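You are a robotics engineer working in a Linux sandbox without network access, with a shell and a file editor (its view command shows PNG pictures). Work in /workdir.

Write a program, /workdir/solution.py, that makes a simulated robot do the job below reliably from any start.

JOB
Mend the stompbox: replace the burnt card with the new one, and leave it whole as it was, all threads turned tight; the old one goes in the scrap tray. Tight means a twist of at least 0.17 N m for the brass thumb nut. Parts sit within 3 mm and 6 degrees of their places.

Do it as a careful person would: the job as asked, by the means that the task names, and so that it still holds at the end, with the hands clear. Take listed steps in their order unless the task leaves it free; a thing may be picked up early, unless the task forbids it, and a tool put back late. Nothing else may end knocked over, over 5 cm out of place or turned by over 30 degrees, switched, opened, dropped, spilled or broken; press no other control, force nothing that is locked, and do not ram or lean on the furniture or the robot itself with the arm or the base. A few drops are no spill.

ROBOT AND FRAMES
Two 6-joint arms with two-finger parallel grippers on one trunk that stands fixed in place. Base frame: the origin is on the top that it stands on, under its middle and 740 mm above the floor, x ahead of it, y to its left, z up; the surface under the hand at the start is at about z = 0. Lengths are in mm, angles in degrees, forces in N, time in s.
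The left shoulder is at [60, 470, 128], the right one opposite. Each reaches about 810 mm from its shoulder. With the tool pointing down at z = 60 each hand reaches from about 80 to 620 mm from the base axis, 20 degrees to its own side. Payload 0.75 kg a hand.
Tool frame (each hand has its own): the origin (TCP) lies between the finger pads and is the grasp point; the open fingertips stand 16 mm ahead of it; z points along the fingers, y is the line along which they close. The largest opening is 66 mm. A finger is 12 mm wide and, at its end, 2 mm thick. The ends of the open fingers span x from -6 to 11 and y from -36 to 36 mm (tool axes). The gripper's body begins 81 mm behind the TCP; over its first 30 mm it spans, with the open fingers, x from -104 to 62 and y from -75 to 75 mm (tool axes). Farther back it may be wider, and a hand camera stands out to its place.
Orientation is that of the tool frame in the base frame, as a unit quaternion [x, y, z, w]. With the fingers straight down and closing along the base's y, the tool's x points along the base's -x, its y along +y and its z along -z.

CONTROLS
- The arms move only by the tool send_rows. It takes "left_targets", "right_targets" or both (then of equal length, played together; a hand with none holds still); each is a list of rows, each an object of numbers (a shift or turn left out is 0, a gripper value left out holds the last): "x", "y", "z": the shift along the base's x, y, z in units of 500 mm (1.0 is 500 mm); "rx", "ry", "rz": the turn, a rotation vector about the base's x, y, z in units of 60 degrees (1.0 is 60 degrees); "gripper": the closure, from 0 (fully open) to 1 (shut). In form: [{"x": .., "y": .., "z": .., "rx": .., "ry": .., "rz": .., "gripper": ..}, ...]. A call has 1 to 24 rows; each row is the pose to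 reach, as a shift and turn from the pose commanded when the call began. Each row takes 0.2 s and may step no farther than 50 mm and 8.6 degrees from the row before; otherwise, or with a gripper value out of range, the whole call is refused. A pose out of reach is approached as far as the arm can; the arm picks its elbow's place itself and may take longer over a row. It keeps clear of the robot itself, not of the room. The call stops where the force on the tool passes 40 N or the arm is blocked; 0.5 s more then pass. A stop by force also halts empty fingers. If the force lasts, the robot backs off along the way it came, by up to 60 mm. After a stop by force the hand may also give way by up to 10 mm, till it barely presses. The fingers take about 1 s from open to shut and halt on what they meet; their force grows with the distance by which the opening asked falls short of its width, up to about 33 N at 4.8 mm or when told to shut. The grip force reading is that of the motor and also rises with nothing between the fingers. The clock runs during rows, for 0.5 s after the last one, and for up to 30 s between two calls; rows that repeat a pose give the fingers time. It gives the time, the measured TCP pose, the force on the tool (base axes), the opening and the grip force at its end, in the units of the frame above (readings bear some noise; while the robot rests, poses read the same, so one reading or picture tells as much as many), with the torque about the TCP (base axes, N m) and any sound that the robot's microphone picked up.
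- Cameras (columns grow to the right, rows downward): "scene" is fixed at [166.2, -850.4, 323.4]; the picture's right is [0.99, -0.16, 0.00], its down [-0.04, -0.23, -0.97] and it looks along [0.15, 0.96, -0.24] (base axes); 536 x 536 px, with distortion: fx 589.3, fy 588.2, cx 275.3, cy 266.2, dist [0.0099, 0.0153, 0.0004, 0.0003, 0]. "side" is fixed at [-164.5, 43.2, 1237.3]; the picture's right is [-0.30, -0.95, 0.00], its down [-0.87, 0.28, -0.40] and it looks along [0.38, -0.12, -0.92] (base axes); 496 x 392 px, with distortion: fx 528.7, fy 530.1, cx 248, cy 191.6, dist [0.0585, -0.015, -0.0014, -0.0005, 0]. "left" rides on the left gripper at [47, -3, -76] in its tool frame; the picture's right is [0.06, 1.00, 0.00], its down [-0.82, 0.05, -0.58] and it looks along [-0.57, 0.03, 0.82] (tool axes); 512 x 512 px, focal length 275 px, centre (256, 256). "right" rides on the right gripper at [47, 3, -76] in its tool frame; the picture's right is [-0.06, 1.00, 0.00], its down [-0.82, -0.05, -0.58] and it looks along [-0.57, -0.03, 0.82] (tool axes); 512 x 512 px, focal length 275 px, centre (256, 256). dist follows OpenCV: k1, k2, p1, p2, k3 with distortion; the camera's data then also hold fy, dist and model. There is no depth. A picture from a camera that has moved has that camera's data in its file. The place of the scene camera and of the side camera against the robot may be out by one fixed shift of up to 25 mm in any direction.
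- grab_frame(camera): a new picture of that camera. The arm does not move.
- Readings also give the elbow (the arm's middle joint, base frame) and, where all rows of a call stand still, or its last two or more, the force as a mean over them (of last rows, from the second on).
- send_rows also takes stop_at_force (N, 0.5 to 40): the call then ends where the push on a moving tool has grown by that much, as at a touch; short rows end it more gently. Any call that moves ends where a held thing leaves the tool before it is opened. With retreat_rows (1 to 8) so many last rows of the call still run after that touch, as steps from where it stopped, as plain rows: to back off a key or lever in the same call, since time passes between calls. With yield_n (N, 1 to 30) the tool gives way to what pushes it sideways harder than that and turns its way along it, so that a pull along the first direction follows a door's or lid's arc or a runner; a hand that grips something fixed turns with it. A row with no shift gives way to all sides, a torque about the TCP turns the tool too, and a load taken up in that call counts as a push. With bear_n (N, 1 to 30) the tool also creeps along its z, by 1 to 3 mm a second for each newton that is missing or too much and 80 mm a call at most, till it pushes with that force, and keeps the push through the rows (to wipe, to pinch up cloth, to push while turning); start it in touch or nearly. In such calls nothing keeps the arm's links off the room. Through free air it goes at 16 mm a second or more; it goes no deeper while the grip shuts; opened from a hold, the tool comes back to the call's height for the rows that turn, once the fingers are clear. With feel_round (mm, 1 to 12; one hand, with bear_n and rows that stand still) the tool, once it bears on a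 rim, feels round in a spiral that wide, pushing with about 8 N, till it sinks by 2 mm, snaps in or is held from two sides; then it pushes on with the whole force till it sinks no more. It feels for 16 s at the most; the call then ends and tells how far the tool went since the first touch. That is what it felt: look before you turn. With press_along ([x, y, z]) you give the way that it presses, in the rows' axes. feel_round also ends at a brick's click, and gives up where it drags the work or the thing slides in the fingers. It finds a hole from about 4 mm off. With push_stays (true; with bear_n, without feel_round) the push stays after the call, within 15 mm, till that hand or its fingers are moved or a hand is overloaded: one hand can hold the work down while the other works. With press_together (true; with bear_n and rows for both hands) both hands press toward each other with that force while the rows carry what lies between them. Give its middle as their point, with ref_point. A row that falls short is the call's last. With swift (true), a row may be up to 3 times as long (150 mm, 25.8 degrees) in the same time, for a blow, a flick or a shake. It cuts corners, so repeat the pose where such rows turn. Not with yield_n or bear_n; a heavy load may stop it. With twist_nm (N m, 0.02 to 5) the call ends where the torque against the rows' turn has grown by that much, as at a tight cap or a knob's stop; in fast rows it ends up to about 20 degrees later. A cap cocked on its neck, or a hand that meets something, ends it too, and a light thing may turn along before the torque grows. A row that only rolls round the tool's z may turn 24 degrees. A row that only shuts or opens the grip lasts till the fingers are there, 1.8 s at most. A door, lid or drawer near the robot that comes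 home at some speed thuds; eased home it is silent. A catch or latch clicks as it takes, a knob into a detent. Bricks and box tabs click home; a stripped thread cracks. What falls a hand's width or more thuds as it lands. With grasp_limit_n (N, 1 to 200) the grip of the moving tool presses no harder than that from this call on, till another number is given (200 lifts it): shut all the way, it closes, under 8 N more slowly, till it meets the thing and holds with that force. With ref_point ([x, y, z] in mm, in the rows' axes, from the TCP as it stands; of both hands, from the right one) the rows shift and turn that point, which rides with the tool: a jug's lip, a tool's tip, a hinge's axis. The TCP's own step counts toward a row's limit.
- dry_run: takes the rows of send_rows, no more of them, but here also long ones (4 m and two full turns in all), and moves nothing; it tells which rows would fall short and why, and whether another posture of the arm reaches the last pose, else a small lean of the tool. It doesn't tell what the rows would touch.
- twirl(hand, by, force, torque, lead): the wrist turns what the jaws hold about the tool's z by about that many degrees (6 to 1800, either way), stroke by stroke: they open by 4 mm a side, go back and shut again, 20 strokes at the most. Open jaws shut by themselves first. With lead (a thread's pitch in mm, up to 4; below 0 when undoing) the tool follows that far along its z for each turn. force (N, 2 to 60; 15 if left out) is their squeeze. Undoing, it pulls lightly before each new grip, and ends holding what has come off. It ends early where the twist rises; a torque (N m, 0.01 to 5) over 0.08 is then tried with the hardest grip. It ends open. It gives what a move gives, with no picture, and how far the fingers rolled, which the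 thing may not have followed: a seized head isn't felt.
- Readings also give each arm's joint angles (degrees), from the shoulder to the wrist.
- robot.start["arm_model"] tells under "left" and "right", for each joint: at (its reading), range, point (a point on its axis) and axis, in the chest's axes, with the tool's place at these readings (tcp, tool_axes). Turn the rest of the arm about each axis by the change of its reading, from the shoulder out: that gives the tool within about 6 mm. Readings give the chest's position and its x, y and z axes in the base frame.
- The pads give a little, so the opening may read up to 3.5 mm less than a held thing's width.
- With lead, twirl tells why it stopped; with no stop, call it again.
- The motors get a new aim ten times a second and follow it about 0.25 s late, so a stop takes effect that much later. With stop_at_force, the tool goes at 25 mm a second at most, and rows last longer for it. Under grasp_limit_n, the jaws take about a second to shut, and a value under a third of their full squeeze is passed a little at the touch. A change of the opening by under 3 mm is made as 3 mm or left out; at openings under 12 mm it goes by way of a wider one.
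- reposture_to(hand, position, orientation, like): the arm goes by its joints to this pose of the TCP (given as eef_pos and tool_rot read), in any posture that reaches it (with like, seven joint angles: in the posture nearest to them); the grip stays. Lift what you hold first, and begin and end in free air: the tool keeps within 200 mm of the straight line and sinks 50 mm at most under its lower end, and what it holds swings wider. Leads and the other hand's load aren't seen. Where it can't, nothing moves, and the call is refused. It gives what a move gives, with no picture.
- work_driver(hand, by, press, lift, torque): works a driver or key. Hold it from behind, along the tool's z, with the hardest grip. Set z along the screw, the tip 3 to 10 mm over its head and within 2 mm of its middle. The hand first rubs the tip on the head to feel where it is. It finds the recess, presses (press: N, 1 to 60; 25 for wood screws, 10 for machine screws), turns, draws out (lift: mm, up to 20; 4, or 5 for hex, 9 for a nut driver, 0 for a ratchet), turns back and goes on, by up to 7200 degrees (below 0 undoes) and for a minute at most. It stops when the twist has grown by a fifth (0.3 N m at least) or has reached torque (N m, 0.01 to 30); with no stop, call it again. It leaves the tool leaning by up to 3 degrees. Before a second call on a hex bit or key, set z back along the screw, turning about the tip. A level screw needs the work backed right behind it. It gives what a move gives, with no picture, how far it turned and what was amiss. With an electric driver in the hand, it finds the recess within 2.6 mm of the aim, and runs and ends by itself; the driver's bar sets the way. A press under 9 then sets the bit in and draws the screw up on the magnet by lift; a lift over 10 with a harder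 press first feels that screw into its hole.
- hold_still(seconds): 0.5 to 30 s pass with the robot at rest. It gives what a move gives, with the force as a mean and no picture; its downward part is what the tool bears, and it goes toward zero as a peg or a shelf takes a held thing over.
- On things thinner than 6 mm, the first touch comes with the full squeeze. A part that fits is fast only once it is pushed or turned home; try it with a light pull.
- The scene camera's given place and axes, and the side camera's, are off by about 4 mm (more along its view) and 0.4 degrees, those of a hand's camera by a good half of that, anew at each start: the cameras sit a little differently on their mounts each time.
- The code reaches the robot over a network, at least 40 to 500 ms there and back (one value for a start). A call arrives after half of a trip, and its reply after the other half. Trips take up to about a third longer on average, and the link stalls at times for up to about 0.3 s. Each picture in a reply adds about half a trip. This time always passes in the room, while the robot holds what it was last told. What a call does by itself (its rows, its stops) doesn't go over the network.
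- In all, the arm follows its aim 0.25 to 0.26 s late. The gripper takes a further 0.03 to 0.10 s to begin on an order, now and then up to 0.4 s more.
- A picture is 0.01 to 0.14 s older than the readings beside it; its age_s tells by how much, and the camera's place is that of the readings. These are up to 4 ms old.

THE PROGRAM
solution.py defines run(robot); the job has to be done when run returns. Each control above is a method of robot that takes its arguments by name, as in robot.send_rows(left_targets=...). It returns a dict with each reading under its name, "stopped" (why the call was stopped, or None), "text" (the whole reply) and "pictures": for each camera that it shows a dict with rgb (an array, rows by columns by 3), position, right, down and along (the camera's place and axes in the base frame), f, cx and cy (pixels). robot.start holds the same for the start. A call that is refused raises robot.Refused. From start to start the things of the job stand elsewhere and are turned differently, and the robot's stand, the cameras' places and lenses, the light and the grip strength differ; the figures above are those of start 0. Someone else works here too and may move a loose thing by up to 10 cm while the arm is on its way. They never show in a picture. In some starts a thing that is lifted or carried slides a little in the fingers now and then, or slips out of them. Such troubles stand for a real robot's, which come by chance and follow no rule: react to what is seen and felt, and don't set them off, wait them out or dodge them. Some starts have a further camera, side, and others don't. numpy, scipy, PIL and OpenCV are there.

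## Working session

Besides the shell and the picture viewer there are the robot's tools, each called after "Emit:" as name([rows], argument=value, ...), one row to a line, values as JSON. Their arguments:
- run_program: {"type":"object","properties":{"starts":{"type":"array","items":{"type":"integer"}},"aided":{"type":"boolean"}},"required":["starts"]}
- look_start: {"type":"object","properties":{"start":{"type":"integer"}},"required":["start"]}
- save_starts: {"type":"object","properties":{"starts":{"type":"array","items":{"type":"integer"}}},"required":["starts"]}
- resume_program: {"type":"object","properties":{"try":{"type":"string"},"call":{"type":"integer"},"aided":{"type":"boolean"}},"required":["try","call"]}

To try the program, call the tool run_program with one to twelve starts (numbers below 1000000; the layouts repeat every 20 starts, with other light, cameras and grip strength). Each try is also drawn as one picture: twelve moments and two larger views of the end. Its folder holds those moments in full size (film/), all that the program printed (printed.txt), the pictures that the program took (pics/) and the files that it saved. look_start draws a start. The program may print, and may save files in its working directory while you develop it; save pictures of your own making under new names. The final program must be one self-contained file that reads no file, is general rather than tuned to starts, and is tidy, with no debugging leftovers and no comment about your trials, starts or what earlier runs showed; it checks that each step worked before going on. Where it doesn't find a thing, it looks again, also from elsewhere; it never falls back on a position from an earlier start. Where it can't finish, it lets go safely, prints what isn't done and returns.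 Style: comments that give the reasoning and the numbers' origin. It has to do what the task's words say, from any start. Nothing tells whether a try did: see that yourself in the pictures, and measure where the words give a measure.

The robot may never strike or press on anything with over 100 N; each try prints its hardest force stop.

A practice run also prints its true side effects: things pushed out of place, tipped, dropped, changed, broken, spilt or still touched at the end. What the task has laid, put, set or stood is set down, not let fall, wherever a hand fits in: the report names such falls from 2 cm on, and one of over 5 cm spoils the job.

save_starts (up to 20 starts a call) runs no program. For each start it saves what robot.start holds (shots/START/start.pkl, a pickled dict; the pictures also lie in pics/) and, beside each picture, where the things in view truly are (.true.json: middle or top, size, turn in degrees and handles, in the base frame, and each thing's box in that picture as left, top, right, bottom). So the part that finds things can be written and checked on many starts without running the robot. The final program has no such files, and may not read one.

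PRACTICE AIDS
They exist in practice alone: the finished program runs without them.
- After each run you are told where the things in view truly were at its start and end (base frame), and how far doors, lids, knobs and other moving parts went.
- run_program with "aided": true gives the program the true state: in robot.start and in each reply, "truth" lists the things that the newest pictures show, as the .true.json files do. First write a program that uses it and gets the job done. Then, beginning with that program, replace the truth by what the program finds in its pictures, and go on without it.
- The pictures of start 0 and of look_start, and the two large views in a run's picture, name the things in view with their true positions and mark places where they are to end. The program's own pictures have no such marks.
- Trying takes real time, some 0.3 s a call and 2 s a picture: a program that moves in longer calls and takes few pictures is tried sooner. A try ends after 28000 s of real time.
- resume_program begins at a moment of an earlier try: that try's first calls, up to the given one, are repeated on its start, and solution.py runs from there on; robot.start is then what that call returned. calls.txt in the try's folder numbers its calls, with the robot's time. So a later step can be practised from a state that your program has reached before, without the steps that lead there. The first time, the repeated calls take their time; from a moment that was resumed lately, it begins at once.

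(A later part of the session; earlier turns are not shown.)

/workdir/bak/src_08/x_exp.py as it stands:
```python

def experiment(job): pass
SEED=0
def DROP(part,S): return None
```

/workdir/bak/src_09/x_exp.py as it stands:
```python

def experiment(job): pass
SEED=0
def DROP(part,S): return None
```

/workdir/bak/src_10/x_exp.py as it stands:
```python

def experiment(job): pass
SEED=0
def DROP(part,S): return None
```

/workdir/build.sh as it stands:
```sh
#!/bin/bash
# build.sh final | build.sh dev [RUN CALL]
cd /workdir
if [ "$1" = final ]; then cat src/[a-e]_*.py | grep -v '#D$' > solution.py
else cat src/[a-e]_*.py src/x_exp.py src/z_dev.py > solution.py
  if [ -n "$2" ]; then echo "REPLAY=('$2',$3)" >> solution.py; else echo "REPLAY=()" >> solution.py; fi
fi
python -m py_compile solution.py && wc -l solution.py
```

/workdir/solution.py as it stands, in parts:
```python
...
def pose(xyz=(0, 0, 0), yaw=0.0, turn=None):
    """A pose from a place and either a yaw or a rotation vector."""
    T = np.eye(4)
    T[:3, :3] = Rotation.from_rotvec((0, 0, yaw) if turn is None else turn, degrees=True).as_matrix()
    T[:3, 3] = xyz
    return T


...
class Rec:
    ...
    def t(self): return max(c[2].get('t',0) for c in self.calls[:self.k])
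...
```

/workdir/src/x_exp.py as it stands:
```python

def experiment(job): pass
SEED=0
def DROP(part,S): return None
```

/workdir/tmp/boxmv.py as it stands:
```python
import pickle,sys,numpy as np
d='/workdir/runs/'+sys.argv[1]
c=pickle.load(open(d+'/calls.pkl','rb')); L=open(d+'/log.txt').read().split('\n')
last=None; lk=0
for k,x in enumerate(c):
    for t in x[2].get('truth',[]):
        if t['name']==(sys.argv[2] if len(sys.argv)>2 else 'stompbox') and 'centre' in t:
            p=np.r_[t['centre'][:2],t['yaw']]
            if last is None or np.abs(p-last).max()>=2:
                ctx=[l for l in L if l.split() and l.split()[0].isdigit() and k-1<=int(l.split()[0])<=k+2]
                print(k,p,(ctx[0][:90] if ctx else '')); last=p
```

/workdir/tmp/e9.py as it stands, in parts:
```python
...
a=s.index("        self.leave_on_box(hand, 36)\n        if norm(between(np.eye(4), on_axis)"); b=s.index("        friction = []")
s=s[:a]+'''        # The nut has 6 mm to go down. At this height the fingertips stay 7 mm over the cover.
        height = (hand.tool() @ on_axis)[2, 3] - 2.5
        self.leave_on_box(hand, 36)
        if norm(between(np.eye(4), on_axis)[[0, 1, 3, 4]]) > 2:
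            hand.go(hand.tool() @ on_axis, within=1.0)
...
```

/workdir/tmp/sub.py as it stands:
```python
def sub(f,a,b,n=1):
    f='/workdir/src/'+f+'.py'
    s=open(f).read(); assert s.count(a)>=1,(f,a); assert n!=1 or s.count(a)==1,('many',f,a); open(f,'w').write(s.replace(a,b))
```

```bash
cd /workdir && python tmp/boxmv.py 048_start107; sed -n '/^7[2-9] \|^8[0-9] \|^9[0-9] /p' runs/048_start107/log.txt | cut -c1-190 | head -30; ./build.sh dev 046_start117 147
```

```text
0 [179.  66. -59.] 1 settled  [331.9 325.9 246.6] f [-1.3, 0.0, -1.3] tq -0.04 w 66.0 0.0 q6 27.7 lag 0.09  
74 [174.  62. -52.] 74 SHORT stopped in row 7 (left hand): the held thing left the tool; the commanded pose is
272 [174.  60. -53.] 271 hold burnt card 16.8
273 [173.  65. -52.] 272    pry 4  [209.6  80.   46.8] f [-5.8, -21.3, -5.6] tq 0.06 w 16.8 33.3 q6 124.4 lag -
274 [173.  58. -53.] 273    pry 8  [210.3  85.6  50.9] f [0.3, 2.5, 0.3] tq 0.03 w 16.8 32.8 q6 124.0 lag -0.02
457 [173.  60. -52.] 457    stroke  [162.7 112.5  73.8] f [1.3, 2.1, 0.0] tq -0.12 w 23.3 33.0 q6 -150.2 lag -0
551 [174.  58. -53.] 551    stroke  [238.5  31.9  69.7] f [2.7, 8.6, 5.0] tq -0.13 w 23.3 33.3 q6 149.9 lag 0.3
72    wind -0.1
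74 SHORT stopped in row 7 (left hand): the held thing left the tool; the commanded pose is now the measured one {}
75 settled  [182.1 126.3  72.4] f [-0.1, -0.2, -0.6] tq 0.05 w 0.0 25.8 q6 -44.6 lag 0.05  
75    stroke  [182.1 126.3  72.4] f [-0.1, -0.2, -0.6] tq 0.05 w 0.0 25.8 q6 -44.6 lag 0.05  
75 SETBACK the thumb nut isn't between the fingers
79   #16 l saw stompbox 0.95 280 at [167.26  54.59   0.2 ] -55.9 moved [ 0.09 -2.79 -0.35  7.11] lean [-1.62  2.57] spare 156
79   #16 coarse thumb nut 0.51 [162.38 118.9   61.96] tilt 5
81   #17 l saw stompbox 0.95 518 at [166.12  50.62   0.73] -56.3 moved [ 2.71 -1.38  0.18 -0.38] lean [-2.09  2.45] spare 167
81   #17 l saw spares board 0.98 133 at [272.41 246.3    5.14] -89.0 moved [ 2.52  1.18 -1.8   0.32] lean [-1.87  2.46] spare 167
81   #17 l saw new card 0.82 190 at [272.61 247.04   5.  ] -89.0 moved [ 1.25  1.96 -0.78  0.24] lean [-1.81  2.71] spare 167
83   #18 l saw stompbox 0.80 342 at [164.16  51.65   0.6 ] -56.4 moved [-2.12 -1.64 -0.13 -0.08] lean [-2.04  2.45] spare 206
85   #19 l saw stompbox 0.88 446 at [165.23  50.34   0.27] -56.3 moved [ 1.69 -0.52 -0.15  0.09] lean [-1.8   2.53] spare 191
85   #19 close thumb nut 0.45 [161.02 116.13  64.14] tilt 46 ([np.float64(1.0), np.float64(1.0), np.float64(0.8947368421052632)], [np.False_, np.False_, np.False_])
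85   stray at [162.39 116.66  55.26] tilt 0 room -31 reach 368
85   truth  [137.4  119.95 150.41] f [-1.2, 6.1, -3.3] tq 0.07 w 66.0 0.1 q6 79.1 lag 0.01  brass thu 166,127,61/127/0 brass thu 234,38,55/-52/0
85 grip left 0.0 cost 0
87   #20 l saw stompbox 0.91 547 at [164.53  51.62   0.86] -56.5 moved [-1.18  0.77  0.66 -0.17] lean [-2.05  2.54] spare 194
89   #21 l saw stompbox 0.92 511 at [165.33  51.72   0.61] -56.5 moved [-0.15 -0.14 -0.27 -0.07] lean [-1.63  2.44] spare 200
89    align [-0.24  1.81 -0.68  0.12 -0.07  0.1 ]
91   #22 l saw stompbox 0.91 463 at [164.64  51.43   0.65] -56.8 moved [-0.06 -0.89  0.12 -0.23] lean [-1.57  2.5 ] spare 211
91    align [-0.49  0.37 -0.69 -0.15 -0.13 -0.26]
97   #23 l saw stompbox 0.84 412 at [164.42  51.2    0.56] -56.8 moved [ 0.17 -0.32 -0.03 -0.05] lean [-1.58  2.56] spare 219
97    align [-0.52  0.28 -0.7   0.03 -0.13 -0.04]
98    wind 0.2
1923 solution.py
```

Emit:
resume_program(try="runs/046_start117", call=147, aided=true)

```text
start 117: the program ran to its end; ended at 1193 s after 524 calls; force stops 0; side effects: none; picture: runs/049_start117/film.png
truly, at the start (base frame, mm): stompbox middle [184.0, 3.0, 29.0], turned -38.0 degrees; stompbox cover middle [204.0, 29.0, 28.0], turned -38.0 degrees; new card middle [297.0, 223.0, 22.0], turned -97.0 degrees; brass thumb nut middle [160.0, 64.0, 55.0], turned -38.0 degrees; brass thumb nut middle [248.0, -6.0, 55.0], turned -38.0 degrees; scrap tray top [294.0, -209.0, 4.0], turned -93.0 degrees; spares board middle [286.0, 224.0, 8.0], turned -97.0 degrees; scrap tray middle [294.0, -209.0, 13.0], turned -93.0 degrees; stompbox leaflet middle [561.0, -31.0, 133.0], turned -105.0 degrees; red synth plug middle [270.0, 455.0, 7.0], turned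 -90.0 degrees; red synth lead middle [386.0, 468.0, 2.0]; red synth plug middle [270.0, 480.0, 7.0], turned -90.0 degrees; yellow synth plug middle [270.0, 502.0, 7.0], turned -90.0 degrees; yellow synth lead middle [386.0, 514.0, 2.0]; yellow synth plug middle [270.0, 526.0, 7.0], turned -90.0 degrees
truly, at the end (base frame, mm): stompbox middle [184.0, -8.0, 29.0], turned -36.0 degrees; stompbox cover middle [204.0, 17.0, 28.0], turned -37.0 degrees; new card middle [204.0, 18.0, 22.0], turned -37.0 degrees; brass thumb nut middle [158.0, 52.0, 55.0], turned 169.0 degrees; brass thumb nut middle [249.0, -15.0, 55.0], turned 6.0 degrees; burnt card middle [296.0, -207.0, 17.0], turned -91.0 degrees; scrap tray top [294.0, -209.0, 4.0], turned -93.0 degrees; spares board middle [286.0, 224.0, 8.0], turned -97.0 degrees; red synth plug middle [270.0, 455.0, 7.0], turned -90.0 degrees; scrap tray middle [294.0, -209.0, 13.0], turned -93.0 degrees; blue synth plug middle [270.0, -456.0, 7.0], turned -90.0 degrees; red synth plug middle [270.0, 480.0, 7.0], turned -90.0 degrees; blue synth plug middle [270.0, -481.0, 7.0], turned -90.0 degrees; yellow synth plug middle [270.0, 502.0, 7.0], turned -90.0 degrees; green synth plug middle [270.0, -502.0, 7.0], turned -90.0 degrees; yellow synth plug middle [270.0, 526.0, 7.0], turned -90.0 degrees
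Setback: the thumb nut slipped out of the fingers.
Setback: the thumb nut isn't between the fingers.
The stompbox is mended.
```

```bash
cd /workdir && cp -r src bak/src_11 && ./build.sh final && sed -n 1,365p solution.py
```

```text
1811 solution.py
"""Mend the stompbox: two thumb nuts and the cover off, the burnt card into the tray, the new one in, all back on.

The arms are soft, and their readings are millimetres and degrees from the truth, while the seats leave under a
millimetre of play. So each hand measures what it works on with its own camera, by fitting the thing's outline to the
picture, and finds the last millimetre by touch. The fixed cameras are too far off to help.

Each step checks its result by sight, grip width, sound or torque. If it has failed, the hands are freed, any part that
has slipped or been moved is searched for and stood on the bench, and the step begins again.
"""
from contextlib import suppress
from itertools import product

import cv2
import numpy as np
from numpy.linalg import norm
from scipy.ndimage import maximum_filter1d
from scipy.spatial.transform import Rotation


class Setback(Exception):
    """A step didn't work. The hands are cleared, and it is begun again."""


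# ---------------------------------------------------------------- poses (4 x 4; mm and degrees)

def pose(xyz=(0, 0, 0), yaw=0.0, turn=None):
    """A pose from a place and either a yaw or a rotation vector."""
    T = np.eye(4)
    T[:3, :3] = Rotation.from_rotvec((0, 0, yaw) if turn is None else turn, degrees=True).as_matrix()
    T[:3, 3] = xyz
    return T


def inv(T):
    out = np.eye(4)
    out[:3, :3] = T[:3, :3].T
    out[:3, 3] = -T[:3, :3].T @ T[:3, 3]
    return out


def apply(T, points):
    return np.asarray(points, float) @ T[:3, :3].T + T[:3, 3]


def between(A, B):
    """The shift and the turn (a rotation vector), both in base axes, that lead from pose A to pose B."""
    return np.r_[B[:3, 3] - A[:3, 3], Rotation.from_matrix(B[:3, :3] @ A[:3, :3].T).as_rotvec(degrees=True)]


def moved_by(T, change):
    out = pose(turn=change[3:]) @ T
    out[:3, 3] = T[:3, 3] + change[:3]
    return out


def turned(T, turn):
    return moved_by(T, np.r_[0, 0, 0, turn])


def raised(T, by):
    return pose((0, 0, by)) @ T


def yaw_of(T):
    return np.degrees(np.arctan2(T[1, 0] - T[0, 1], T[0, 0] + T[1, 1]))


def righting(T):
    """The turn that brings the z axis of T upright."""
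    axis = np.cross(T[:3, 2], [0, 0, 1])
    return np.degrees(np.arctan2(norm(axis), T[2, 2])) * axis / (norm(axis) + 1e-9)


def levelled(T, about=(0, 0, 0)):
    """T, turned upright about one of its own points."""
    T = T @ pose(about)
    return turned(T, righting(T)) @ pose(np.negative(about))


def wrap(angle, period=360.0):
    return (angle + period / 2) % period - period / 2


DOWN = pose(turn=(0, 180, 0))

# ---------------------------------------------------------------- shapes

# Typical colours of the parts in the hands' pictures. Shiny faces mirror the room, so their colour is unknown.
COLOURS = {
    'table': (125, 121, 107), 'orange': (175, 88, 43), 'black': (36, 33, 30), 'brass': (135, 100, 36),
    'green': (47, 85, 47), 'white': (205, 202, 180), 'wood': (182, 150, 100), 'pale': (150, 143, 130),
    'yellow': (195, 153, 55), 'blue': (42, 66, 105), 'cream': (200, 185, 145), 'plate': (108, 104, 98),
    'tarnish': (102, 88, 48), 'burnt': (60, 48, 33), 'singed': (128, 117, 91),
    'glint': (245, 220, 125), 'bore': (26, 18, 8), 'unknown': (0, 0, 0),
}
NAMES = list(COLOURS)
UNKNOWN = NAMES.index('unknown')


def shade_free(rgb):
    """Log colour as two hue axes and a brightness axis; the last counts little, as shadows change it."""
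    axes = np.array([[0.71, -0.71, 0.0], [0.41, 0.41, -0.82], [0.2, 0.2, 0.2]], np.float32)
    return np.log(np.asarray(rgb, np.float32) + 12.0) @ axes.T


PALETTE = shade_free([COLOURS[name] for name in NAMES])


class Solid:
    """A convex body between two level outlines (counter-clockwise), with its faces and edges.

    Its outline is searched for no farther off than scope (mm), so that it isn't mixed up with a like neighbour.
    """

    def __init__(self, low, high, colour, scope=np.inf):
        low, high = np.asarray(low, float), np.asarray(high, float)
        self.low, self.high, n = low, high, len(low)
        ring, after = np.arange(n), (np.arange(n) + 1) % n
        normals = np.vstack([np.cross(low[after] - low, high - low),
                             np.cross(high[1] - high[0], high[2] - high[1]),
                             -np.cross(low[1] - low[0], low[2] - low[1])])
        self.normals = normals / norm(normals, axis=1, keepdims=True)
        self.offsets = np.sum(self.normals * np.vstack([low, high[:1], low[:1]]), axis=1)
        self.starts = np.vstack([high, low, low])
        self.ends = np.vstack([high[after], low[after], high])
        self.faces = np.c_[np.tile(ring, 3), np.r_[np.full(n, n), np.full(n, n + 1), (ring - 1) % n]]
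        self.middle = np.vstack([low, high]).mean(axis=0)
        self.radius = norm(np.vstack([low, high]) - self.middle, axis=1).max()
        self.colour = NAMES.index(colour)
        self.scope = scope


def block(x, y, long, wide, z0, z1, colour, scope=np.inf, bevel=0.0):
    """A block whose top is smaller than its foot by bevel on every side."""
    corners = np.array([[-1, -1, 0], [1, -1, 0], [1, 1, 0], [-1, 1, 0]])
    half = np.array([long / 2, wide / 2, 0])
    return Solid(corners * half + [x, y, z0], corners * (half - bevel) + [x, y, z1], colour, scope)


def drum(x, y, r0, r1, z0, z1, colour, scope=np.inf):
    """A round body, as a prism of 20 sides that lie as much inside the circle as outside it."""
    a = np.radians(np.arange(0, 360, 18))
    ring = 1.006 * np.c_[np.cos(a), np.sin(a), 0 * a]
    return Solid(r0 * ring + [x, y, z0], r1 * ring + [x, y, z1], colour, scope)


def placed(shape, T, scope=np.inf):
    return [Solid(apply(T, solid.low), apply(T, solid.high), NAMES[solid.colour], min(solid.scope, scope))
            for solid in shape]


def cast(shape, eyes, rays, depth, colour):
    """Lower depth and set colour wherever a ray meets a solid of the shape sooner."""
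    eyes = np.broadcast_to(eyes, rays.shape)
    length2 = np.sum(rays * rays, axis=1)
    for solid in shape:
        to = solid.middle - eyes
        near = np.flatnonzero(np.sum(to * to, axis=1) - np.sum(rays * to, axis=1) ** 2 / length2 < solid.radius ** 2)
        if len(near):
            slope = rays[near] @ solid.normals.T
            slope[np.abs(slope) < 1e-9] = 1e-9
            t = (solid.offsets - eyes[near] @ solid.normals.T) / slope
            enter = np.where(slope < 0, t, 0).max(axis=1)
            hit = (enter < np.where(slope >= 0, t, 1e6).min(axis=1)) & (enter < depth[near])
            depth[near[hit]], colour[near[hit]] = enter[hit], solid.colour


def swatches(shape, counts):
    """Spots of the shape as seen from above, so many of each colour; 'table' spots lie within 12 mm round it."""
    corners = np.vstack([solid.starts for solid in shape])
    spots = np.random.default_rng(0).uniform(corners.min(axis=0) - 12, corners.max(axis=0) + 12, (8000, 3))
    spots[:, 2] = 200
    depth, colour = np.full(len(spots), 1e6), np.zeros(len(spots), int)
    cast(shape, spots, np.tile([0.0, 0.0, -1.0], (len(spots), 1)), depth, colour)
    spots[:, 2] = np.where(depth < 1e6, 200 - depth, corners[:, 2].max() / 2)
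    return {name: spots[colour == NAMES.index(name)][:count] for name, count in counts.items()}


# ---------------------------------------------------------------- fitting a shape to a picture

class Fit:
    """A fitted pose, the share and number of outline points that found their edge, and the pose's spread."""

    def __init__(self, T, share=0.0, count=0, spread=(np.inf,) * 6):
        self.T, self.share, self.count, self.spread = T, share, count, np.array(spread)


class View:
    """A picture of a hand's camera. All poses given to it are in the camera's frame.

    front lists what the hand brings into the picture (its fingers and its part), as pairs of shape and pose.
    """

    def __init__(self, picture):
        self.f, self.centre = picture['f'], np.array([picture['cx'], picture['cy']]) - 0.5
        self.size = np.array(picture['rgb'].shape[1::-1])
        self.smooth = cv2.GaussianBlur(picture['rgb'].astype(np.float32), (0, 0), 0.6)
        self.logs, self.likes = shade_free(cv2.GaussianBlur(self.smooth, (0, 0), 1.2)), {}
        self.read = pose(picture['position'])
        u, _, vt = np.linalg.svd(np.array([picture['right'], picture['down'], picture['along']]).T)
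        self.read[:3, :3] = u @ vt
        self.front = []

    def scene(self, things):
        return [(thing.shape, inv(self.pose) @ thing.pose) for thing in things]

    def pixels(self, points):
        return points[..., :2] / np.maximum(points[..., 2:], 1e-3) * self.f + self.centre

    def within(self, pixels, margin):
        return np.all((pixels > margin) & (pixels < self.size - 1 - margin), axis=-1)

    def sample(self, pixels):
        x, y = np.moveaxis(pixels.astype(np.float32), -1, 0)
        return cv2.remap(self.smooth, x, y, cv2.INTER_LINEAR, borderMode=cv2.BORDER_REPLICATE)

    def cast(self, pixels, scene):
        """Depth and colour of the nearest solid of the scene at each pixel."""
        rays = np.c_[(pixels - self.centre) / self.f, np.ones(len(pixels))]
        depth, colour = np.full(len(pixels), 1e6), np.zeros(len(pixels), int)
        for shape, T in scene:
            cast(shape, inv(T)[:3, 3], rays @ T[:3, :3], depth, colour)
        return depth, colour

    def clear(self):
        """For each pixel, whether the hand leaves it free; the picture's border counts as hidden."""
        x, y = np.meshgrid(np.arange(4, self.size[0], 8), np.arange(4, self.size[1], 8))
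        free = (self.cast(np.c_[x.ravel(), y.ravel()], self.front)[0] > 1e5).reshape(x.shape)
        free = cv2.resize(free.astype(np.float32), tuple(map(int, self.size))) > 0.8
        free[[0, -1]] = free[:, [0, -1]] = False
        return free

    def likeness(self, name):
        """For each pixel, how like that colour it is, from 0 to 1."""
        if name not in self.likes:
            # The light's cast changes a hue by about 0.05 and a shadow the brightness by up to 0.4;
            # a sheen pales a colour by up to a third of its distance from the table's grey.
            colour = PALETTE[NAMES.index(name)]
            a, b = (colour - PALETTE[0])[:2]
            vivid = np.hypot(a, b)
            axes = np.array([[a, b, 0], [-b, a, 0], [0, 0, vivid]]) / vivid
            spread = [0.12 + 0.25 * vivid, 0.11, dict(white=0.22, cream=0.22, burnt=0.22, black=0.3).get(name, 0.45)]
            apart = norm((self.logs - colour) @ axes.T / spread, axis=2)
            self.likes[name] = np.clip(2 - apart, 0, 1)
            if name == 'brass':
                self.likes[name] = np.maximum(self.likes[name], self.likeness('glint'))
        return self.likes[name]

    def search(self, spots, T, radius, turn, step):
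        """Scores and poses, best first, at which the picture shows the spots' colours, shifting in T's plane.

        The first colour is the part's own: 'table' and 'black' spots may show any other. Bare table scores below 0.
        """
        free, own = self.clear(), self.likeness(next(iter(spots)))
        votes = {name: np.dstack([0.15 - own if name in ('table', 'black') else self.likeness(name) - 0.45,
                                  np.ones_like(own)]) * free[..., None] for name in spots}
        size = max(norm(points[:, :2], axis=1).max() for points in spots.values())
        shifts = np.mgrid[-radius:radius + 0.1:step, -radius:radius + 0.1:step, 0:1].reshape(3, -1).T @ T[:3, :3].T
        if radius > size:
            shifts = shifts[self.within(self.pixels(T[:3, 3] + shifts), 0)]
        yaws = np.linspace(-turn, turn, 1 + 2 * int(np.ceil(np.radians(turn) * size / step / 1.3)))
        sums = np.zeros((len(yaws), len(shifts), 2))
        for total, yaw in zip(sums, yaws):
            for name, points in spots.items():
                at = self.pixels((apply(T @ pose(yaw=yaw), points) + shifts[:, None]).astype(np.float32))
                at = np.clip(np.rint(at), 0, self.size - 1).astype(int)
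                total += votes[name][at[..., 1], at[..., 0]].sum(axis=1)
        found, best = [], sums[..., 0].max(axis=0)
        while len(found) < 3 and best.max(initial=0) > 0:
            k = best.argmax()
            j = sums[:, k, 0].argmax()
            # The score is the mean over the spots in sight, reckoned as half of them at least.
            score = best[k] / max(sums[j, k, 1], sum(map(len, spots.values())) / 2)
            found.append((score, pose(shifts[k]) @ T @ pose(yaw=yaws[j])))
            best[norm(shifts - shifts[k], axis=1) < size] = 0
        return found

    def outline(self, shape, T, others, reach):
        """Points 3 px apart on the shape's visible outlines, the normal at each and the colour step across it."""
        eye = inv(T)[:3, 3]
        points, along, middles = [np.zeros((0, 3))], [np.zeros((0, 3))], [np.zeros((0, 3))]
        for solid in shape:
            scale = self.f / norm(solid.middle - eye)
            if solid.colour == UNKNOWN or solid.scope * scale < max(reach - 2, 2.5):
                continue
            facing = solid.normals @ eye > solid.offsets
            rim = facing[solid.faces[:, 0]] != facing[solid.faces[:, 1]]
            a, b = solid.starts[rim], solid.ends[rim]
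            length = norm(b - a, axis=1)
            count = np.floor(length * scale / 3 + 0.7).astype(int)
            edge = np.repeat(np.arange(len(a)), count)
            share = (np.arange(len(edge)) - np.repeat(np.cumsum(count) - count, count) + 0.5) / count[edge]
            points.append(a[edge] + share[:, None] * (b - a)[edge])
            along.append((b - a)[edge] / length[edge, None])
            middles.append(np.tile(solid.middle, (len(edge), 1)))
        points, along, middles = np.vstack(points), np.vstack(along), np.vstack(middles)
        seen = apply(T, points)
        at = self.pixels(seen)
        tangent = self.pixels(apply(T, points + 0.1 * along)) - at
        normal = tangent[:, ::-1] * [1, -1] / (norm(tangent, axis=1, keepdims=True) + 1e-9)
        normal *= np.sign(np.sum(normal * (at - self.pixels(apply(T, middles))), axis=1))[:, None]
        keep = self.within(at, 4) & (seen[:, 2] > 20)
        points, seen, at, normal = points[keep], seen[keep], at[keep], normal[keep]
        # Only a plain step counts: one colour for some 1.5 px on either side, and nothing in front.
        probes = np.vstack([at + s * normal for s in (-0.05, -1.2, 0.3, 1.8)])
        depth, colour = (v.reshape(4, -1) for v in self.cast(probes, [(shape, T), *others, *self.front]))
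        step = PALETTE[colour[2]] - PALETTE[colour[0]]
        keep = ((np.minimum(depth[0], depth[2]) > seen[:, 2] - 1.5) & (colour[0] == colour[1])
                & (colour[2] == colour[3]) & np.all(colour != UNKNOWN, axis=0) & (norm(step, axis=1) > 0.12))
        return points[keep], normal[keep], step[keep]

    def edges(self, at, normal, step, reach):
        """How far along its normal each expected edge is found, and how clearly (1: as expected)."""
        s = np.arange(-reach - 2.0, reach + 2.1, 0.5)
        tangent = normal[:, ::-1] * [1, -1]
        line = at[:, None] + s[None, :, None] * normal[:, None]
        rgb = sum(self.sample(line + k * tangent[:, None]) for k in (-1, 0, 1)) / 3
        logs = shade_free(rgb)
        size = norm(step, axis=1)[:, None]
        change = logs[:, 7:-1] - logs[:, 1:-7]
        match = np.einsum('nsk,nk->ns', change, step) / size
        astray = np.sqrt(np.maximum(np.sum(change ** 2, axis=2) - match ** 2, 0))
        clear = (match - 0.6 * astray) / size
        s = s[4:-4]
        best = np.argmax(np.minimum(clear, 0.6 + 0.2 * clear) * (1 - 0.4 * (s / reach) ** 2), axis=1)
        rows = np.arange(len(at))
        # The log picks the edge but shifts it to the dark side; the mean place of the plain change doesn't.
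        window = np.clip(best[:, None] + 4 + np.arange(-4, 5), 0, rgb.shape[1] - 1)
        local = rgb[rows[:, None], window]
        rise = np.maximum(np.einsum('nsk,nk->ns', np.diff(local, axis=1), local[:, -1] - local[:, 0]), 0) ** 2
        return s[best] + rise @ (np.arange(8) * 0.5 - 1.75) / (rise.sum(axis=1) + 1e-9), clear[rows, best]

    def fit(self, shape, T, slack, reaches, pivot, others=()):
        """Move the shape from T till its outlines lie on the picture's edges, searched within each reach (px).

        slack is how far T may be out (mm along and degrees about the shape's axes, at pivot).
        """
        start, moved = T @ pose(pivot), np.zeros(6)
        prior = np.diag(1 / np.square(np.array(slack, float)))
        result = Fit(T)
        for reach in reaches:
            points, normal, step = self.outline(shape, T, others, reach)
            if len(points) < 12:
                result = Fit(T)
                continue
            at = self.pixels(apply(T, points))
            offset, clear = self.edges(at, normal, step, reach)
            found = at + offset[:, None] * normal
            trust = np.clip((clear - 0.12) / 0.3, 0, 1)
            for scale in np.geomspace(reach / 2, max(reach / 8, 0.4), 5):
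                seen = apply(T, points)
                miss = np.sum((found - self.pixels(seen)) * normal, axis=1)
                pull = np.c_[normal, -np.sum(normal * seen[:, :2], axis=1) / seen[:, 2]] * self.f / seen[:, 2:]
                pull = pull @ start[:3, :3]
                lever = (seen - apply(T, pivot)) @ start[:3, :3]
                J = np.c_[pull, np.radians(np.cross(lever, pull))]
                # Neighbours share their errors, so a point counts as 1.5 px of noise.
                weight = trust / (1 + (miss / scale) ** 2) ** 2 / 1.5 ** 2
                H = J.T @ (J * weight[:, None]) + prior
                moved += np.linalg.solve(H, J.T @ (weight * miss) - prior @ moved)
                T = start @ pose(moved[:3], turn=moved[3:]) @ pose(-np.asarray(pivot, float))
            good = (clear > 0.2) & (np.abs(miss) < 1.0)
            result = Fit(T, good.mean(), int(good.sum()), np.sqrt(np.diag(np.linalg.inv(H))))
        return result
```

```bash
cd /workdir && cat src/b_parts.py src/b_stray.py | grep -v '#D$'
```

```text
# ---------------------------------------------------------------- the parts (mm, measured in close pictures)

def fingers(opening):
    """The two fingertips in the tool's frame, and a rough bound on the rest of the fingers."""
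    rings = np.array([[[-48, 9, -70], [34, 9, -70], [34, 66, -70], [-48, 66, -70]],
                      [[-15.7, 4.2, -24], [15.8, 4.2, -24], [15.8, 24.1, -24], [-15.7, 24.1, -24]],
                      [[-0.7, 0, 16], [9.1, 0, 16], [9.1, 2.2, 16], [-0.7, 2.2, 16]]]) + [0, opening / 2, 0]
    shape = []
    for side in (-1, 1):
        root, middle, tip = (rings * [1, side, 1])[:, ::side]
        shape += [Solid(root, middle, 'unknown'), Solid(middle, tip, 'black')]
    return shape


# The box's frame lies on the table under its middle, with x along it and y from the footswitch to the cover.
BODY = [block(0, -30.07, 149.8, 65.6, 12, 24.4, 'orange'), block(0, -30.07, 149.8, 65.6, 24.4, 27.4, 'orange', bevel=3),
        block(0, 0, 150, 126, 5, 9, 'plate', 0), block(0, 2.8, 150, 0.4, 9, 20, 'unknown'),
        drum(0, -39, 8, 5, 27, 42, 'unknown')]
SOCKET = []
for sign in (-1, 1):
    BODY += [drum(47.05 * sign, -30.05, 9, 8.4, 27.4, 40, 'black'), drum(56 * sign, 33, 3.3, 3.3, 9, 57, 'unknown'),
             block(47.05 * sign, -26.05, 1.5, 7.3, 40, 40.05, 'white', 2)]
    SOCKET += [block(0, 33 + 7.1 * sign, 57, 2.7, 14.8, 16, 'cream', 2),
               block(27.1 * sign, 33, 2.7, 11.5, 14.8, 16, 'cream', 2)]
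# The gap between body and cover is too dark to show an edge.
GAP = [block(0, 5, 150, 8, 9, 11.5, 'unknown')]

# Each loose part's frame lies under its middle, with the axes that it has on the box.
COVER = [block(0, 0, 150, 51.8, 1, 37.8, 'orange')] + [drum(x, 0, 4.2, 4.2, 37.8, 38, 'unknown') for x in (-56, 56)]
COVER += [block(x, 0, 2.4, 33.8, 37.8, 38, 'black', 2) for x in range(-24, 25, 8)]
# The nut's knurled side mirrors what it stands on, so it shows against the bench but not against the cover.
NUT = [drum(0, 0, 12.5, 12.5, 4.2, 14.2, 'tarnish', 3), drum(0, 0, 12.5, 12.1, 14.2, 16.5, 'brass')]
NUT_TOP = [drum(0, 0, 12.1, 12.1, 16.4, 16.5, 'brass'), drum(0, 0, 12.5, 12.5, 4.2, 15, 'unknown')]
NUT_FACE = NUT_TOP + [drum(0, 0, 3, 3, 16.5, 16.6, 'bore')]
NUT_WHOLE = [drum(0, 0, 8.4, 8.4, 0, 5, 'brass'), drum(0, 0, 12.4, 12.4, 5, 16.5, 'brass'),
             drum(0, 0, 3, 3, -0.1, 16.6, 'bore')]
STUD = [drum(0, 0, 3, 3, 0, 9.2, 'plate'), drum(0, 0, 3, 2.2, 9.2, 10, 'plate'), drum(0, 0, 5, 5, 0, 0.2, 'unknown')]
BOTH_CARDS = [block(0, 2.1, 21.7, 17.7, 9.7, 25.2, 'unknown'), block(0, 0, 50.3, 10.3, 0, 8.1, 'black', 2)]
BOTH_CARDS += [drum(-28.1, y, 3.4, 3.4, 9.7, 16.5, 'blue', 3) for y in (-1.9, 10.2)]
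NEW_CARD = BOTH_CARDS + [block(0, 0, 70, 36, 8.1, 9.7, 'green'), block(0, -15.7, 66.4, 3.5, 9.7, 9.75, 'white', 3),
                         block(0, 2.1, 21.7, 17.7, 25.2, 25.3, 'pale', 2),
                         block(0, 2.1, 9.1, 17.9, 25.3, 25.5, 'yellow', 3),
                         drum(28.1, 9.2, 3.5, 3.5, 9.7, 16.1, 'orange', 3)]
BURNT_CARD = BOTH_CARDS + [block(0, 0, 70, 36, 8.1, 9.7, 'burnt'), block(0, -15.7, 66.4, 3.5, 9.7, 9.75, 'singed', 2)]
BOARD = [block(0, -12, 129.8, 119.8, -9.7, -0.7, 'wood')]
TRAY = [block(0, y, 140, 6, 0, 25, 'unknown') for y in (-52, 52)] + [block(0, 0, 140, 110, 0, 4, 'table')]
TRAY += [block(x, 0, 6, 110, 0, 25, 'unknown') for x in (-67, 67)]

# A card is taken by its transformer, or by its connector if it lies upside down. The first grip is the usual one.
CARD_GRIPS = [((0, 2.1, 20), (0, 1, 0), 17.7), ((0, 2.1, 20), (1, 0, 0), 21.7), ((0, 0, -2.5), (1, 0, 0), 50.3)]
COVER_GRIPS = [((x, 0, 29), (0, 1, 0), 52) for x in (0, -25, 25, -55, 55)]
COVER_GRIPS += [((0, y, 19.4), (0, 0, 1), 37) for y in (-18, 18)]
NUT_GRIPS = [((0, 0, z), (np.cos(a), np.sin(a), 0), 25) for z in (11.5, 7.5) for a in np.radians(range(0, 180, 10))]

SEAT = pose((0, 33, 9))
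NUT_SEATS = [pose((x, 33, 47)) for x in (-56, 56)]


class Thing:
    """A part, and its pose as a hand last saw it.

    period is the turn after which it looks the same (0 if round), least the share of its outline that has to be found.
    A loose part also has its whole shape, and its grips: each a point, the axis to close along, and the width.
    """

    def __init__(self, name, shape, colours, period=360, least=0.62, whole=None, grips=()):
        self.name, self.colours, self.period, self.least = name, colours, period, least
        self.whole, self.grips = whole or shape, grips
        self.pose, self.sighting, self.astray = None, None, False
        self.reshape(shape)

    def reshape(self, shape):
        self.shape = shape
        self.spots = {name: spots for name, spots in swatches(shape, self.colours).items() if len(spots)}
        corners = np.vstack([solid.starts for solid in shape])
        self.low, self.high = corners.min(axis=0), corners.max(axis=0)
        self.middle = (self.low + self.high) / 2
        self.pivot = np.r_[self.middle[:2], 0.3 * self.low[2] + 0.7 * self.high[2]]
        self.size = norm((self.high - self.low)[:2]) / 2
        self.bounds = self.low + np.mgrid[0:1:7j, 0:1:3j, 0:2].reshape(3, -1).T * (self.high - self.low)

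    def gaps(self, points):
        """How far these points lie outside the part's footprint."""
        local = apply(inv(self.pose), points)[..., :2]
        beyond = np.maximum(self.low[:2] - local, local - self.high[:2])
        return np.where(beyond.max(axis=-1) > 0, norm(np.maximum(beyond, 0), axis=-1), beyond.max(axis=-1))

    def fit(self, view, T, reaches, slack=(8, 8, 8, 4, 4, 6), others=()):
        # A round top says little about its tilt and nothing about its turn.
        slack = slack if self.period else (*slack[:3], 0.7, 0.7, 0.01)
        return view.fit(self.shape, T, slack, reaches, self.pivot, others)

    def believes(self, fit):
        return fit.share >= self.least and fit.count >= 35 and fit.spread[:2].max() < 1.5

    def find(self, view, T, radius):
        """The fit of the part within radius of T, or None. The nearest and cheapest guesses come first."""
        step = max(1.5, self.size / 30)

        def refined(T):
            return [self.fit(view, near, (12, 8, 5, 3, 2))
                    for _, near in view.search(self.spots, T, 8 * step, 12 * bool(self.period), step)[:1]]

        fits = [self.fit(view, T, (6, 4, 2))]
        if fits[0].share < 0.85 or not self.believes(fits[0]):
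            fits += refined(T)
        if not any(map(self.believes, fits)):
            # Colours mislead where the picture cuts the part off, so the edges alone get a wider try too.
            fits.append(self.fit(view, T, (20, 12, 8, 5, 3, 2)))
            wide = self.period / 2 if radius > 50 else 15 * bool(self.period)
            for _, place in view.search(self.spots, T, radius, wide, max(4.0, 3 * step)):
                fits += [fit for yaw in range(0, self.period or 1, 90) for fit in refined(place @ pose(yaw=yaw))]
        return max(filter(self.believes, fits), key=lambda fit: fit.share * fit.count, default=None)

    def sharpen(self, views, starts, others):
        """The pose whose edges fit best in any of the pictures, from any of these starts, or None if none fits."""
        most, T = 0, None
        for view, start in product(views, starts):
            fit = self.fit(view, inv(view.pose) @ start, (10, 7, 5, 3, 2), (6, 6, 6, 12, 12, 8), view.scene(others))
            # The cover has the same outline either way up, so upright counts for a little more.
            worth = fit.share ** 2 * fit.count * (1 + 0.1 * (view.pose @ fit.T)[2, 2])
            if fit.share > 0.7 and fit.count > 60 and worth > most:
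                most, T = worth, view.pose @ fit.T
        return T

    def resolve(self, views, T, others):
        """Make a pose exact that was found by colours alone; these often mistake one face for another.

        A straight fall and other upright poses are tried as well. A card leans by up to 32 degrees on its connector.
        """
        def rolled(T, rolls):
            return [T @ pose(self.middle, turn=(roll, 0, 0)) @ pose(-self.middle) for roll in rolls]

        starts, level = rolled(T, (0, -12, 12, 90, 180, 270)), pose(apply(T, self.middle) - self.middle)
        starts += [raised(levelled(self.pose), -fall) for fall in (10, 25, 40, 55)]
        for view in views:
            for _, near in view.search(self.spots, inv(view.pose) @ level, 40, 90, 3)[:1]:
                for yaw in range(0, self.period, 180):
                    starts += rolled(view.pose @ near @ pose(yaw=yaw), (0, -25, 25))
        return self.sharpen(views, starts, others)


class Nut(Thing):
    def overturned(self, view, T):
        """Upside down, a nut has the same outline, but its hub draws a ring on the top, which is otherwise plain.

        Along a radius the log brightness then kinks by about 0.3, against 0.02. A shadow's edge does that too,
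        but in only a few of the twelve sectors.
        """
        radius, angle = np.meshgrid(np.arange(5.5, 10.1, 0.5), np.radians(range(0, 360, 5)))
        top = np.dstack([radius * np.cos(angle), radius * np.sin(angle), np.full_like(radius, 16.5)])
        light = np.log(view.sample(view.pixels(apply(T, top))).mean(axis=2) + 12).reshape(12, 6, -1).mean(axis=1)
        kinks = np.abs(light[:, 4:] - 2 * light[:, 2:-2] + light[:, :-4]).max(axis=1)
        return np.percentile(kinks, 65) > 0.11

    def find(self, view, T, radius):
        fit = super().find(view, T, radius)
        return None if fit is None or self.overturned(view, fit.T) else fit

    def resolve(self, views, T, others):
        """If its top and its hole fit as level circles, the nut stands one way up or the other; else None."""
        rim, below, shares, overturned = pose(apply(T, (0, 0, 10.3))), pose((0, 0, -10.3)), [], []
        for view in views:
            level = inv(view.pose) @ rim @ below
            fits = [view.fit(NUT_FACE, start, (8, 8, 8, 0.7, 0.7, 0.01), (8, 5, 3, 2), self.pivot, view.scene(others))
                    for _, start in [(0, level), *view.search(self.spots, level, 12, 0, 1.5)[:1]]]
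            fit = max(fits, key=lambda fit: fit.share * fit.count)
            shares.append(fit.share)
            overturned.append(self.overturned(view, fit.T))
        # A level nut gets 0.6 to 1, a leaning one up to 0.45.
        return rim @ pose(turn=(180 * (np.mean(overturned) > 0.5), 0, 0)) @ below if np.median(shares) > 0.55 else None


class Vented(Thing):
    """The cover, or the box with it. The vents are 8 mm apart, and a fit can lock on to them one out."""

    def fit(self, view, T, reaches, slack=(8, 8, 8, 4, 4, 6), others=()):
        fit = super().fit(view, T, reaches, slack, others)
        if 0.4 < fit.share < 0.9:
            shifted = [view.fit(self.shape, fit.T @ pose((x, 0, 0)), slack, (5, 3, 2), self.pivot, others)
                       for x in (-8, 8)]
            fit = max([fit, *shifted], key=lambda other: other.share + 0.05 * (other is fit))
        return fit


class Tray(Thing):
    """Its shiny walls have no steady colour, so it is known by four straight, sharp edges.

    A wide search also asks for a plain grey floor between them.
    """

    def find(self, view, T, radius):
        reach = 2 * (radius // 2) + 90
        y, x = np.mgrid[-reach:reach + 1:2, -reach:reach + 1:2]
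        at = view.pixels(apply(T, np.dstack([x, y, np.full_like(x, 25)]))).astype(np.float32)
        # A plan of the rim's plane, at 2 mm a pixel.
        logs, free = (cv2.remap(np.float32(image), at, None, cv2.INTER_LINEAR) for image in (view.logs, view.clear()))
        free = cv2.erode(np.float32(free > 0.9), np.ones((7, 7)))
        vivid = cv2.dilate(np.float32(norm((logs - PALETTE[0])[..., :2], axis=2) > 0.25), np.ones((3, 3)))
        slope = np.dstack([cv2.Sobel(logs[..., 2], -1, *order) for order in ((1, 0), (0, 1))]) / 0.15
        busy = np.maximum(vivid, np.clip(norm(slope, axis=2) - 0.5, 0, 1))

        def mean(image, turn, xs, ys, least):
            kernel = np.zeros((91, 91), np.float32)
            kernel[tuple(np.rint(45 + np.array(list(product(xs, ys))) @ turn.T / 2).astype(int).T[::-1])] = 1
            total, seen = (cv2.filter2D(np.float32(part), -1, kernel / kernel.sum()) for part in (image * free, free))
            return total / np.maximum(seen, least)

        scores, yaws = [], range(-88, 92, 4) if radius > 50 else range(-16, 17, 4)
        for yaw in yaws:
            turn = pose(yaw=yaw)[:2, :2]
            steep = np.abs(slope @ turn)
            square = np.clip(steep - 2 * steep[..., ::-1] - 0.5, 0, 1)
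            edges = cv2.dilate(square, np.ones((3, 3))) * (1 - vivid[..., None])
            scores.append((mean(edges[..., 0], turn, (-69, 69), range(-45, 46), 0.7)
                           + mean(edges[..., 1], turn, range(-60, 61), (-54, 54), 0.7)) / 2
                          - mean(busy, turn, range(-44, 45, 2), range(-30, 31, 2), 0.3) * (radius > 50))
        scores = np.array(scores) * (np.hypot(x, y) <= radius)
        k, row, column = np.unravel_index(scores.argmax(), scores.shape)
        # The tray scores 0.7 to 1, the leaflet's panels and the box's plate up to 0.5.
        return Fit(T @ pose((x[row, column], y[row, column], 0), yaws[k])) if scores.max() > 0.6 else None


# ---------------------------------------------------------------- finding a part that has fallen

def hand_points(opening):
    """Points along the fingers' edges and on the gripper's body, in the tool's frame."""
    edges = [np.linspace(solid.low, solid.high, 12).reshape(-1, 3) for solid in fingers(opening)]
    return np.vstack(edges + [np.mgrid[-104:62:7j, -75:75:6j, -111:-81:2j].reshape(3, -1).T])


class Relief:
    """The heights of the bench and of what is on it, 3 mm apart; each thing counts as margin mm wider than it is."""

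    def __init__(self, things, floor, back, margin):
        self.things, self.floor, self.back = things, floor, back
        x, y = np.mgrid[-60:660:3, -540:540:3]
        spots = np.c_[x.ravel(), y.ravel(), np.full(x.size, 200.0)]
        depth = np.full(len(spots), 200.0 - floor)
        for thing in things:
            down = np.tile(-thing.pose[2, :3], (len(spots), 1))
            cast(thing.shape, apply(inv(thing.pose), spots), down, depth, np.zeros(len(spots), int))
        width = 2 * (margin // 3) + 1
        disc = cv2.getStructuringElement(cv2.MORPH_ELLIPSE, (width, width))
        self.heights = cv2.dilate(200 - depth.reshape(x.shape), disc)

    def clearance(self, points):
        """How far the lowest of each set of points is above it."""
        cells = np.clip(np.rint((points[..., :2] + (60, 540)) / 3), 0, np.array(self.heights.shape) - 1).astype(int)
        return (points[..., 2] - self.heights[cells[..., 0], cells[..., 1]]).min(axis=-1)

    def headroom(self, points):
        """The clearance, also from the leaflet, which may rise at 54 degrees behind x = back."""
        return np.minimum(self.clearance(points), (points[..., 2] - 1.37 * (points[..., 0] - self.back)).min(axis=-1))

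    def room(self, points):
        """The headroom, or the distance from the trunk if that is less; the robot keeps 75 mm from its axis."""
        return np.minimum(self.headroom(points), norm(points[..., :2], axis=-1).min(axis=-1) - 75)


class Stray:
    """What a part looks like from all sides: 150 spots and their colours for each of 300 directions."""

    def __init__(self, shape):
        self.rng, self.shape = np.random.default_rng(0), shape
        z, spiral = np.linspace(-1, 1, 300), np.radians(137.5) * np.arange(300)
        self.directions = np.c_[np.sqrt(1 - z * z) * np.cos(spiral), np.sqrt(1 - z * z) * np.sin(spiral), z]
        corners = np.vstack([solid.starts for solid in shape])
        self.middle = (corners.min(axis=0) + corners.max(axis=0)) / 2
        self.size = norm(corners - self.middle, axis=1).max()
        spots, colours, areas = [], [], []
        # This sequence fills a square evenly, however early it is cut off.
        square = (np.arange(3000)[:, None] * [0.7548777, 0.5698403] % 1 * 2 - 1) * self.size
        for direction in self.directions:
            eyes = self.middle + 200 * direction + square @ np.linalg.svd(direction[None])[2][1:]
            depth, colour = np.full(len(eyes), 1e6), np.zeros(len(eyes), int)
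            cast(shape, eyes, np.tile(-direction, (len(eyes), 1)), depth, colour)
            hits = np.resize(np.flatnonzero(depth < 1e6), 150)
            spots.append(eyes[hits] - depth[hits, None] * direction - self.middle)
            colours.append(colour[hits])
            areas.append(np.mean(depth < 1e6))
        self.spots, self.colours, self.areas = np.array(spots, np.float32), np.array(colours), np.array(areas)
        self.hull = corners[np.argmax(corners @ self.directions[::5].T, axis=0)] - self.middle

    def votes(self, view, relief):
        """For each colour and pixel, how much better it explains the pixel than the known things; and their depth."""
        x, y = np.meshgrid(np.arange(4, view.size[0], 8), np.arange(4, view.size[1], 8))
        depth, expected = view.cast(np.c_[x.ravel(), y.ravel()], view.scene(relief.things))
        depth, expected = depth.reshape(x.shape), expected.reshape(x.shape)
        # A greyish patch with no sharp edge within 12 px is bare table, however deep the shadow on it.
        sharp = norm(np.gradient(view.logs[..., 2]), axis=0) > 0.02
        greyish = norm((view.logs - PALETTE[0])[..., :2], axis=2) < 0.25
        known = np.maximum(greyish * (1 - cv2.dilate(np.float32(sharp), np.ones((25, 25)))), 0.45)
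        for colour in set(expected.ravel()) - {0, UNKNOWN}:
            near = cv2.resize(cv2.dilate(np.float32(expected == colour), np.ones((5, 5))), tuple(map(int, view.size)))
            known = np.maximum(known, near * view.likeness(NAMES[colour]))
        votes, free = np.zeros((len(NAMES), *known.shape), np.float32), view.clear()
        for colour in set(self.colours.ravel()) - {UNKNOWN}:
            votes[colour] = (view.likeness(NAMES[colour]) - known) * free
        return votes, depth

    def climb(self, views, relief, turns, middle, near, free):
        """Let the best of these poses climb to where the part best explains the pictures; free ones also turn and rise.

        Gives the best pose and the mean vote for it (0.55 at most). The cameras' places disagree by a few mm,
        so the part's middle may differ a little from picture to picture. Votes against count little at first,
        or poses that are out of sight would beat those that are nearly right.
        """
        evidence = [self.votes(view, relief) for view in views]

        def judge(strict):
            R, mean = turns.as_matrix().astype(np.float32).transpose(0, 2, 1), middles.mean(axis=0)
            # Most parts land upright, and few on their ends. The readings' heights are good to 10 mm.
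            doubt = 0.01 * (1 - R[:, 2, 2]) + 0.2 * np.maximum(np.abs(R[:, 0, 2]) - 0.6, 0)
            doubt += 0.005 * np.maximum(np.abs(relief.clearance(self.hull @ R + mean[:, None])) - 10, 0)
            # The leaflet's drawings look like the parts themselves.
            doubt += 0.05 * np.maximum(mean[:, 0] - relief.back - 15, 0) + 0.001 * np.var(middles, axis=0).sum(axis=1)
            # Parts fall 35 mm at most, and seldom bounce farther than 40.
            doubt += 0.0015 * np.maximum(norm((mean - near)[:, :2], axis=1) - 40, 0)
            worth, means = 0, []
            for view, (votes, depth), at in zip(views, evidence, middles):
                k = np.argmax(np.einsum('nij,nj->ni', R, view.pose[:3, 3] - at) @ self.directions.T, axis=1)
                seen = self.spots[k] @ (R @ np.float32(view.pose[:3, :3]))
                seen += np.float32(apply(inv(view.pose), at))[:, None]
                x, y = np.moveaxis(np.clip(np.rint(view.pixels(seen)), 0, view.size - 1).astype(int), -1, 0)
                vote = votes[self.colours[k], y, x] * (depth[y // 8, x // 8] > seen[..., 2] - 15)
                vote = np.maximum(vote, strict * vote)
                means.append(vote.mean(axis=1))
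                # Each spot counts by the pixels that it covers.
                cover = self.areas[k, None] / np.maximum(np.sum(seen ** 2, axis=2), 1e4)
                worth += np.sum(cover * (vote - doubt[:, None]), axis=1)
            return worth, np.median(means, axis=0)

        middles, best = np.array([middle] * len(views)), np.arange(len(middle))
        worth, vote = judge(0.1)
        for kept, step, strict in np.geomspace((300, 5, 0.1), (12, 0.25, 10), 30):
            best = np.repeat(best[np.argsort(-worth[best])[:int(kept)]], 24)
            size = 2 + len(views), len(best)
            change = self.rng.normal(0, step, (*size, 3)) * (self.rng.random((*size, 1)) < 0.35)
            change[:, ::24] = 0
            turns = Rotation.from_rotvec(1.5 * free * change[0] / self.size) * turns[best]
            middles = middles[:, best] + (change[1] + 0.7 * change[2:]) * (1, 1, free)
            worth, vote = judge(min(strict, 1))
            # Each pose leaves only its best variant, so that unlike poses stay in the race.
            best = worth.reshape(-1, 24).argmax(axis=1) + np.arange(0, len(worth), 24)
        k = worth.argmax()
        return pose(middles[:, k].mean(axis=0), turn=turns[k].as_rotvec(degrees=True)) @ pose(-self.middle), vote[k]

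    def locate(self, views, relief, near, radius, count=40000):
        """Climb from random poses that rest on the relief within radius of near."""
        tilts = self.rng.normal(0, 1, (count, 3)) * [1, 1, 0] * self.rng.choice([0.05, 0.3, 2.0], (count, 1))
        yaws = self.rng.uniform(-np.pi, np.pi, (count, 1)) * [0, 0, 1]
        turns = Rotation.from_rotvec(tilts) * Rotation.from_rotvec(yaws)
        middle = near + self.rng.uniform(-radius, radius, (count, 3))
        middle[:, 2] -= relief.clearance(self.hull @ turns.as_matrix().transpose(0, 2, 1) + middle[:, None])
        return self.climb(views, relief, turns, middle, near, free=True)

    def follow(self, view, relief, T):
        """Shift a known pose to suit a new picture. One picture says little about height and turn, so these stay."""
        middle = apply(T, self.middle) + self.rng.normal(0, (4, 4, 0), (30, 3))
        return self.climb([view], relief, Rotation.from_matrix([T[:3, :3]] * 30), middle, middle[0], free=False)
```

```bash
cd /workdir && PYTHONPATH=tmp python - <<'EOF'
from sub import sub
sub('a_vis','''    front lists what the hand brings into the picture (its fingers and its part), as pairs of shape and pose.
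''','''    front lists what the hand brings into the picture (its fingers and its part), as pairs of shape and pose.
    read is the camera's own pose as given, and pose the same as its hand has corrected it.
''')
sub('a_vis','''        self.front = []

    def scene''','''        self.pose, self.front = self.read, []

    def scene''')
EOF
./build.sh final && awk 'length>120{print FILENAME": "FNR": "length}' solution.py; grep -n "say(\|rep(\|mark(\|keep(\|drawn(\|strayed(\|LOG\|JL\b\|ROBOT\|dbg\|open(\|pickle\|truth\|experiment" solution.py; grep -n -i "start [0-9]\|trial\|earlier run\|batch" solution.py; python -m pyflakes solution.py 2>&1 | head; python - <<'EOF'
import ast,builtins,collections
src=open('/workdir/solution.py').read(); t=ast.parse(src)
defined=set(dir(builtins))
for n in ast.walk(t):
    if isinstance(n,(ast.FunctionDef,ast.ClassDef)): defined.add(n.name)
    elif isinstance(n,ast.Name) and isinstance(n.ctx,ast.Store): defined.add(n.id)
    elif isinstance(n,ast.arg): defined.add(n.arg)
    elif isinstance(n,ast.alias): defined.add((n.asname or n.name).split('.')[0])
    elif isinstance(n,ast.ExceptHandler) and n.name: defined.add(n.name)
print('undefined',{n.id for n in ast.walk(t) if isinstance(n,ast.Name) and isinstance(n.ctx,ast.Load) and n.id not in defined})
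used=collections.Counter([n.id for n in ast.walk(t) if isinstance(n,ast.Name) and isinstance(n.ctx,ast.Load)]+[n.attr for n in ast.walk(t) if isinstance(n,ast.Attribute) and isinstance(n.ctx,ast.Load)])
print('unused defs',[n.name for n in ast.walk(t) if isinstance(n,(ast.FunctionDef,ast.ClassDef)) and not used[n.name] and n.name!='__init__'])
print('unused attrs',{n.attr for n in ast.walk(t) if isinstance(n,ast.Attribute) and isinstance(n.ctx,ast.Store) and not used[n.attr]})
for f in ast.walk(t):
    if isinstance(f,ast.FunctionDef):
        st={n.id for n in ast.walk(f) if isinstance(n,ast.Name) and isinstance(n.ctx,ast.Store)}|{a.arg for a in f.args.args}
        ld={n.id for n in ast.walk(f) if isinstance(n,ast.Name) and isinstance(n.ctx,ast.Load)}
        u=st-ld-{'_','self'}
        if u: print('unused local',f.name,u)
for n in t.body:
    if isinstance(n,ast.Assign):
        for x in n.targets:
            if isinstance(x,ast.Name) and not used[x.id]: print('unused const',x.id)
EOF
md5sum solution.py
```

```text
1812 solution.py
3:The arms are soft, and their readings are millimetres and degrees from the truth, while the seats leave under a
python3.13: No module named pyflakes
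undefined set()
unused defs []
unused attrs set()
unused local search {'total'}
b899c3073f583135a938a27c80dd028d  solution.py
```

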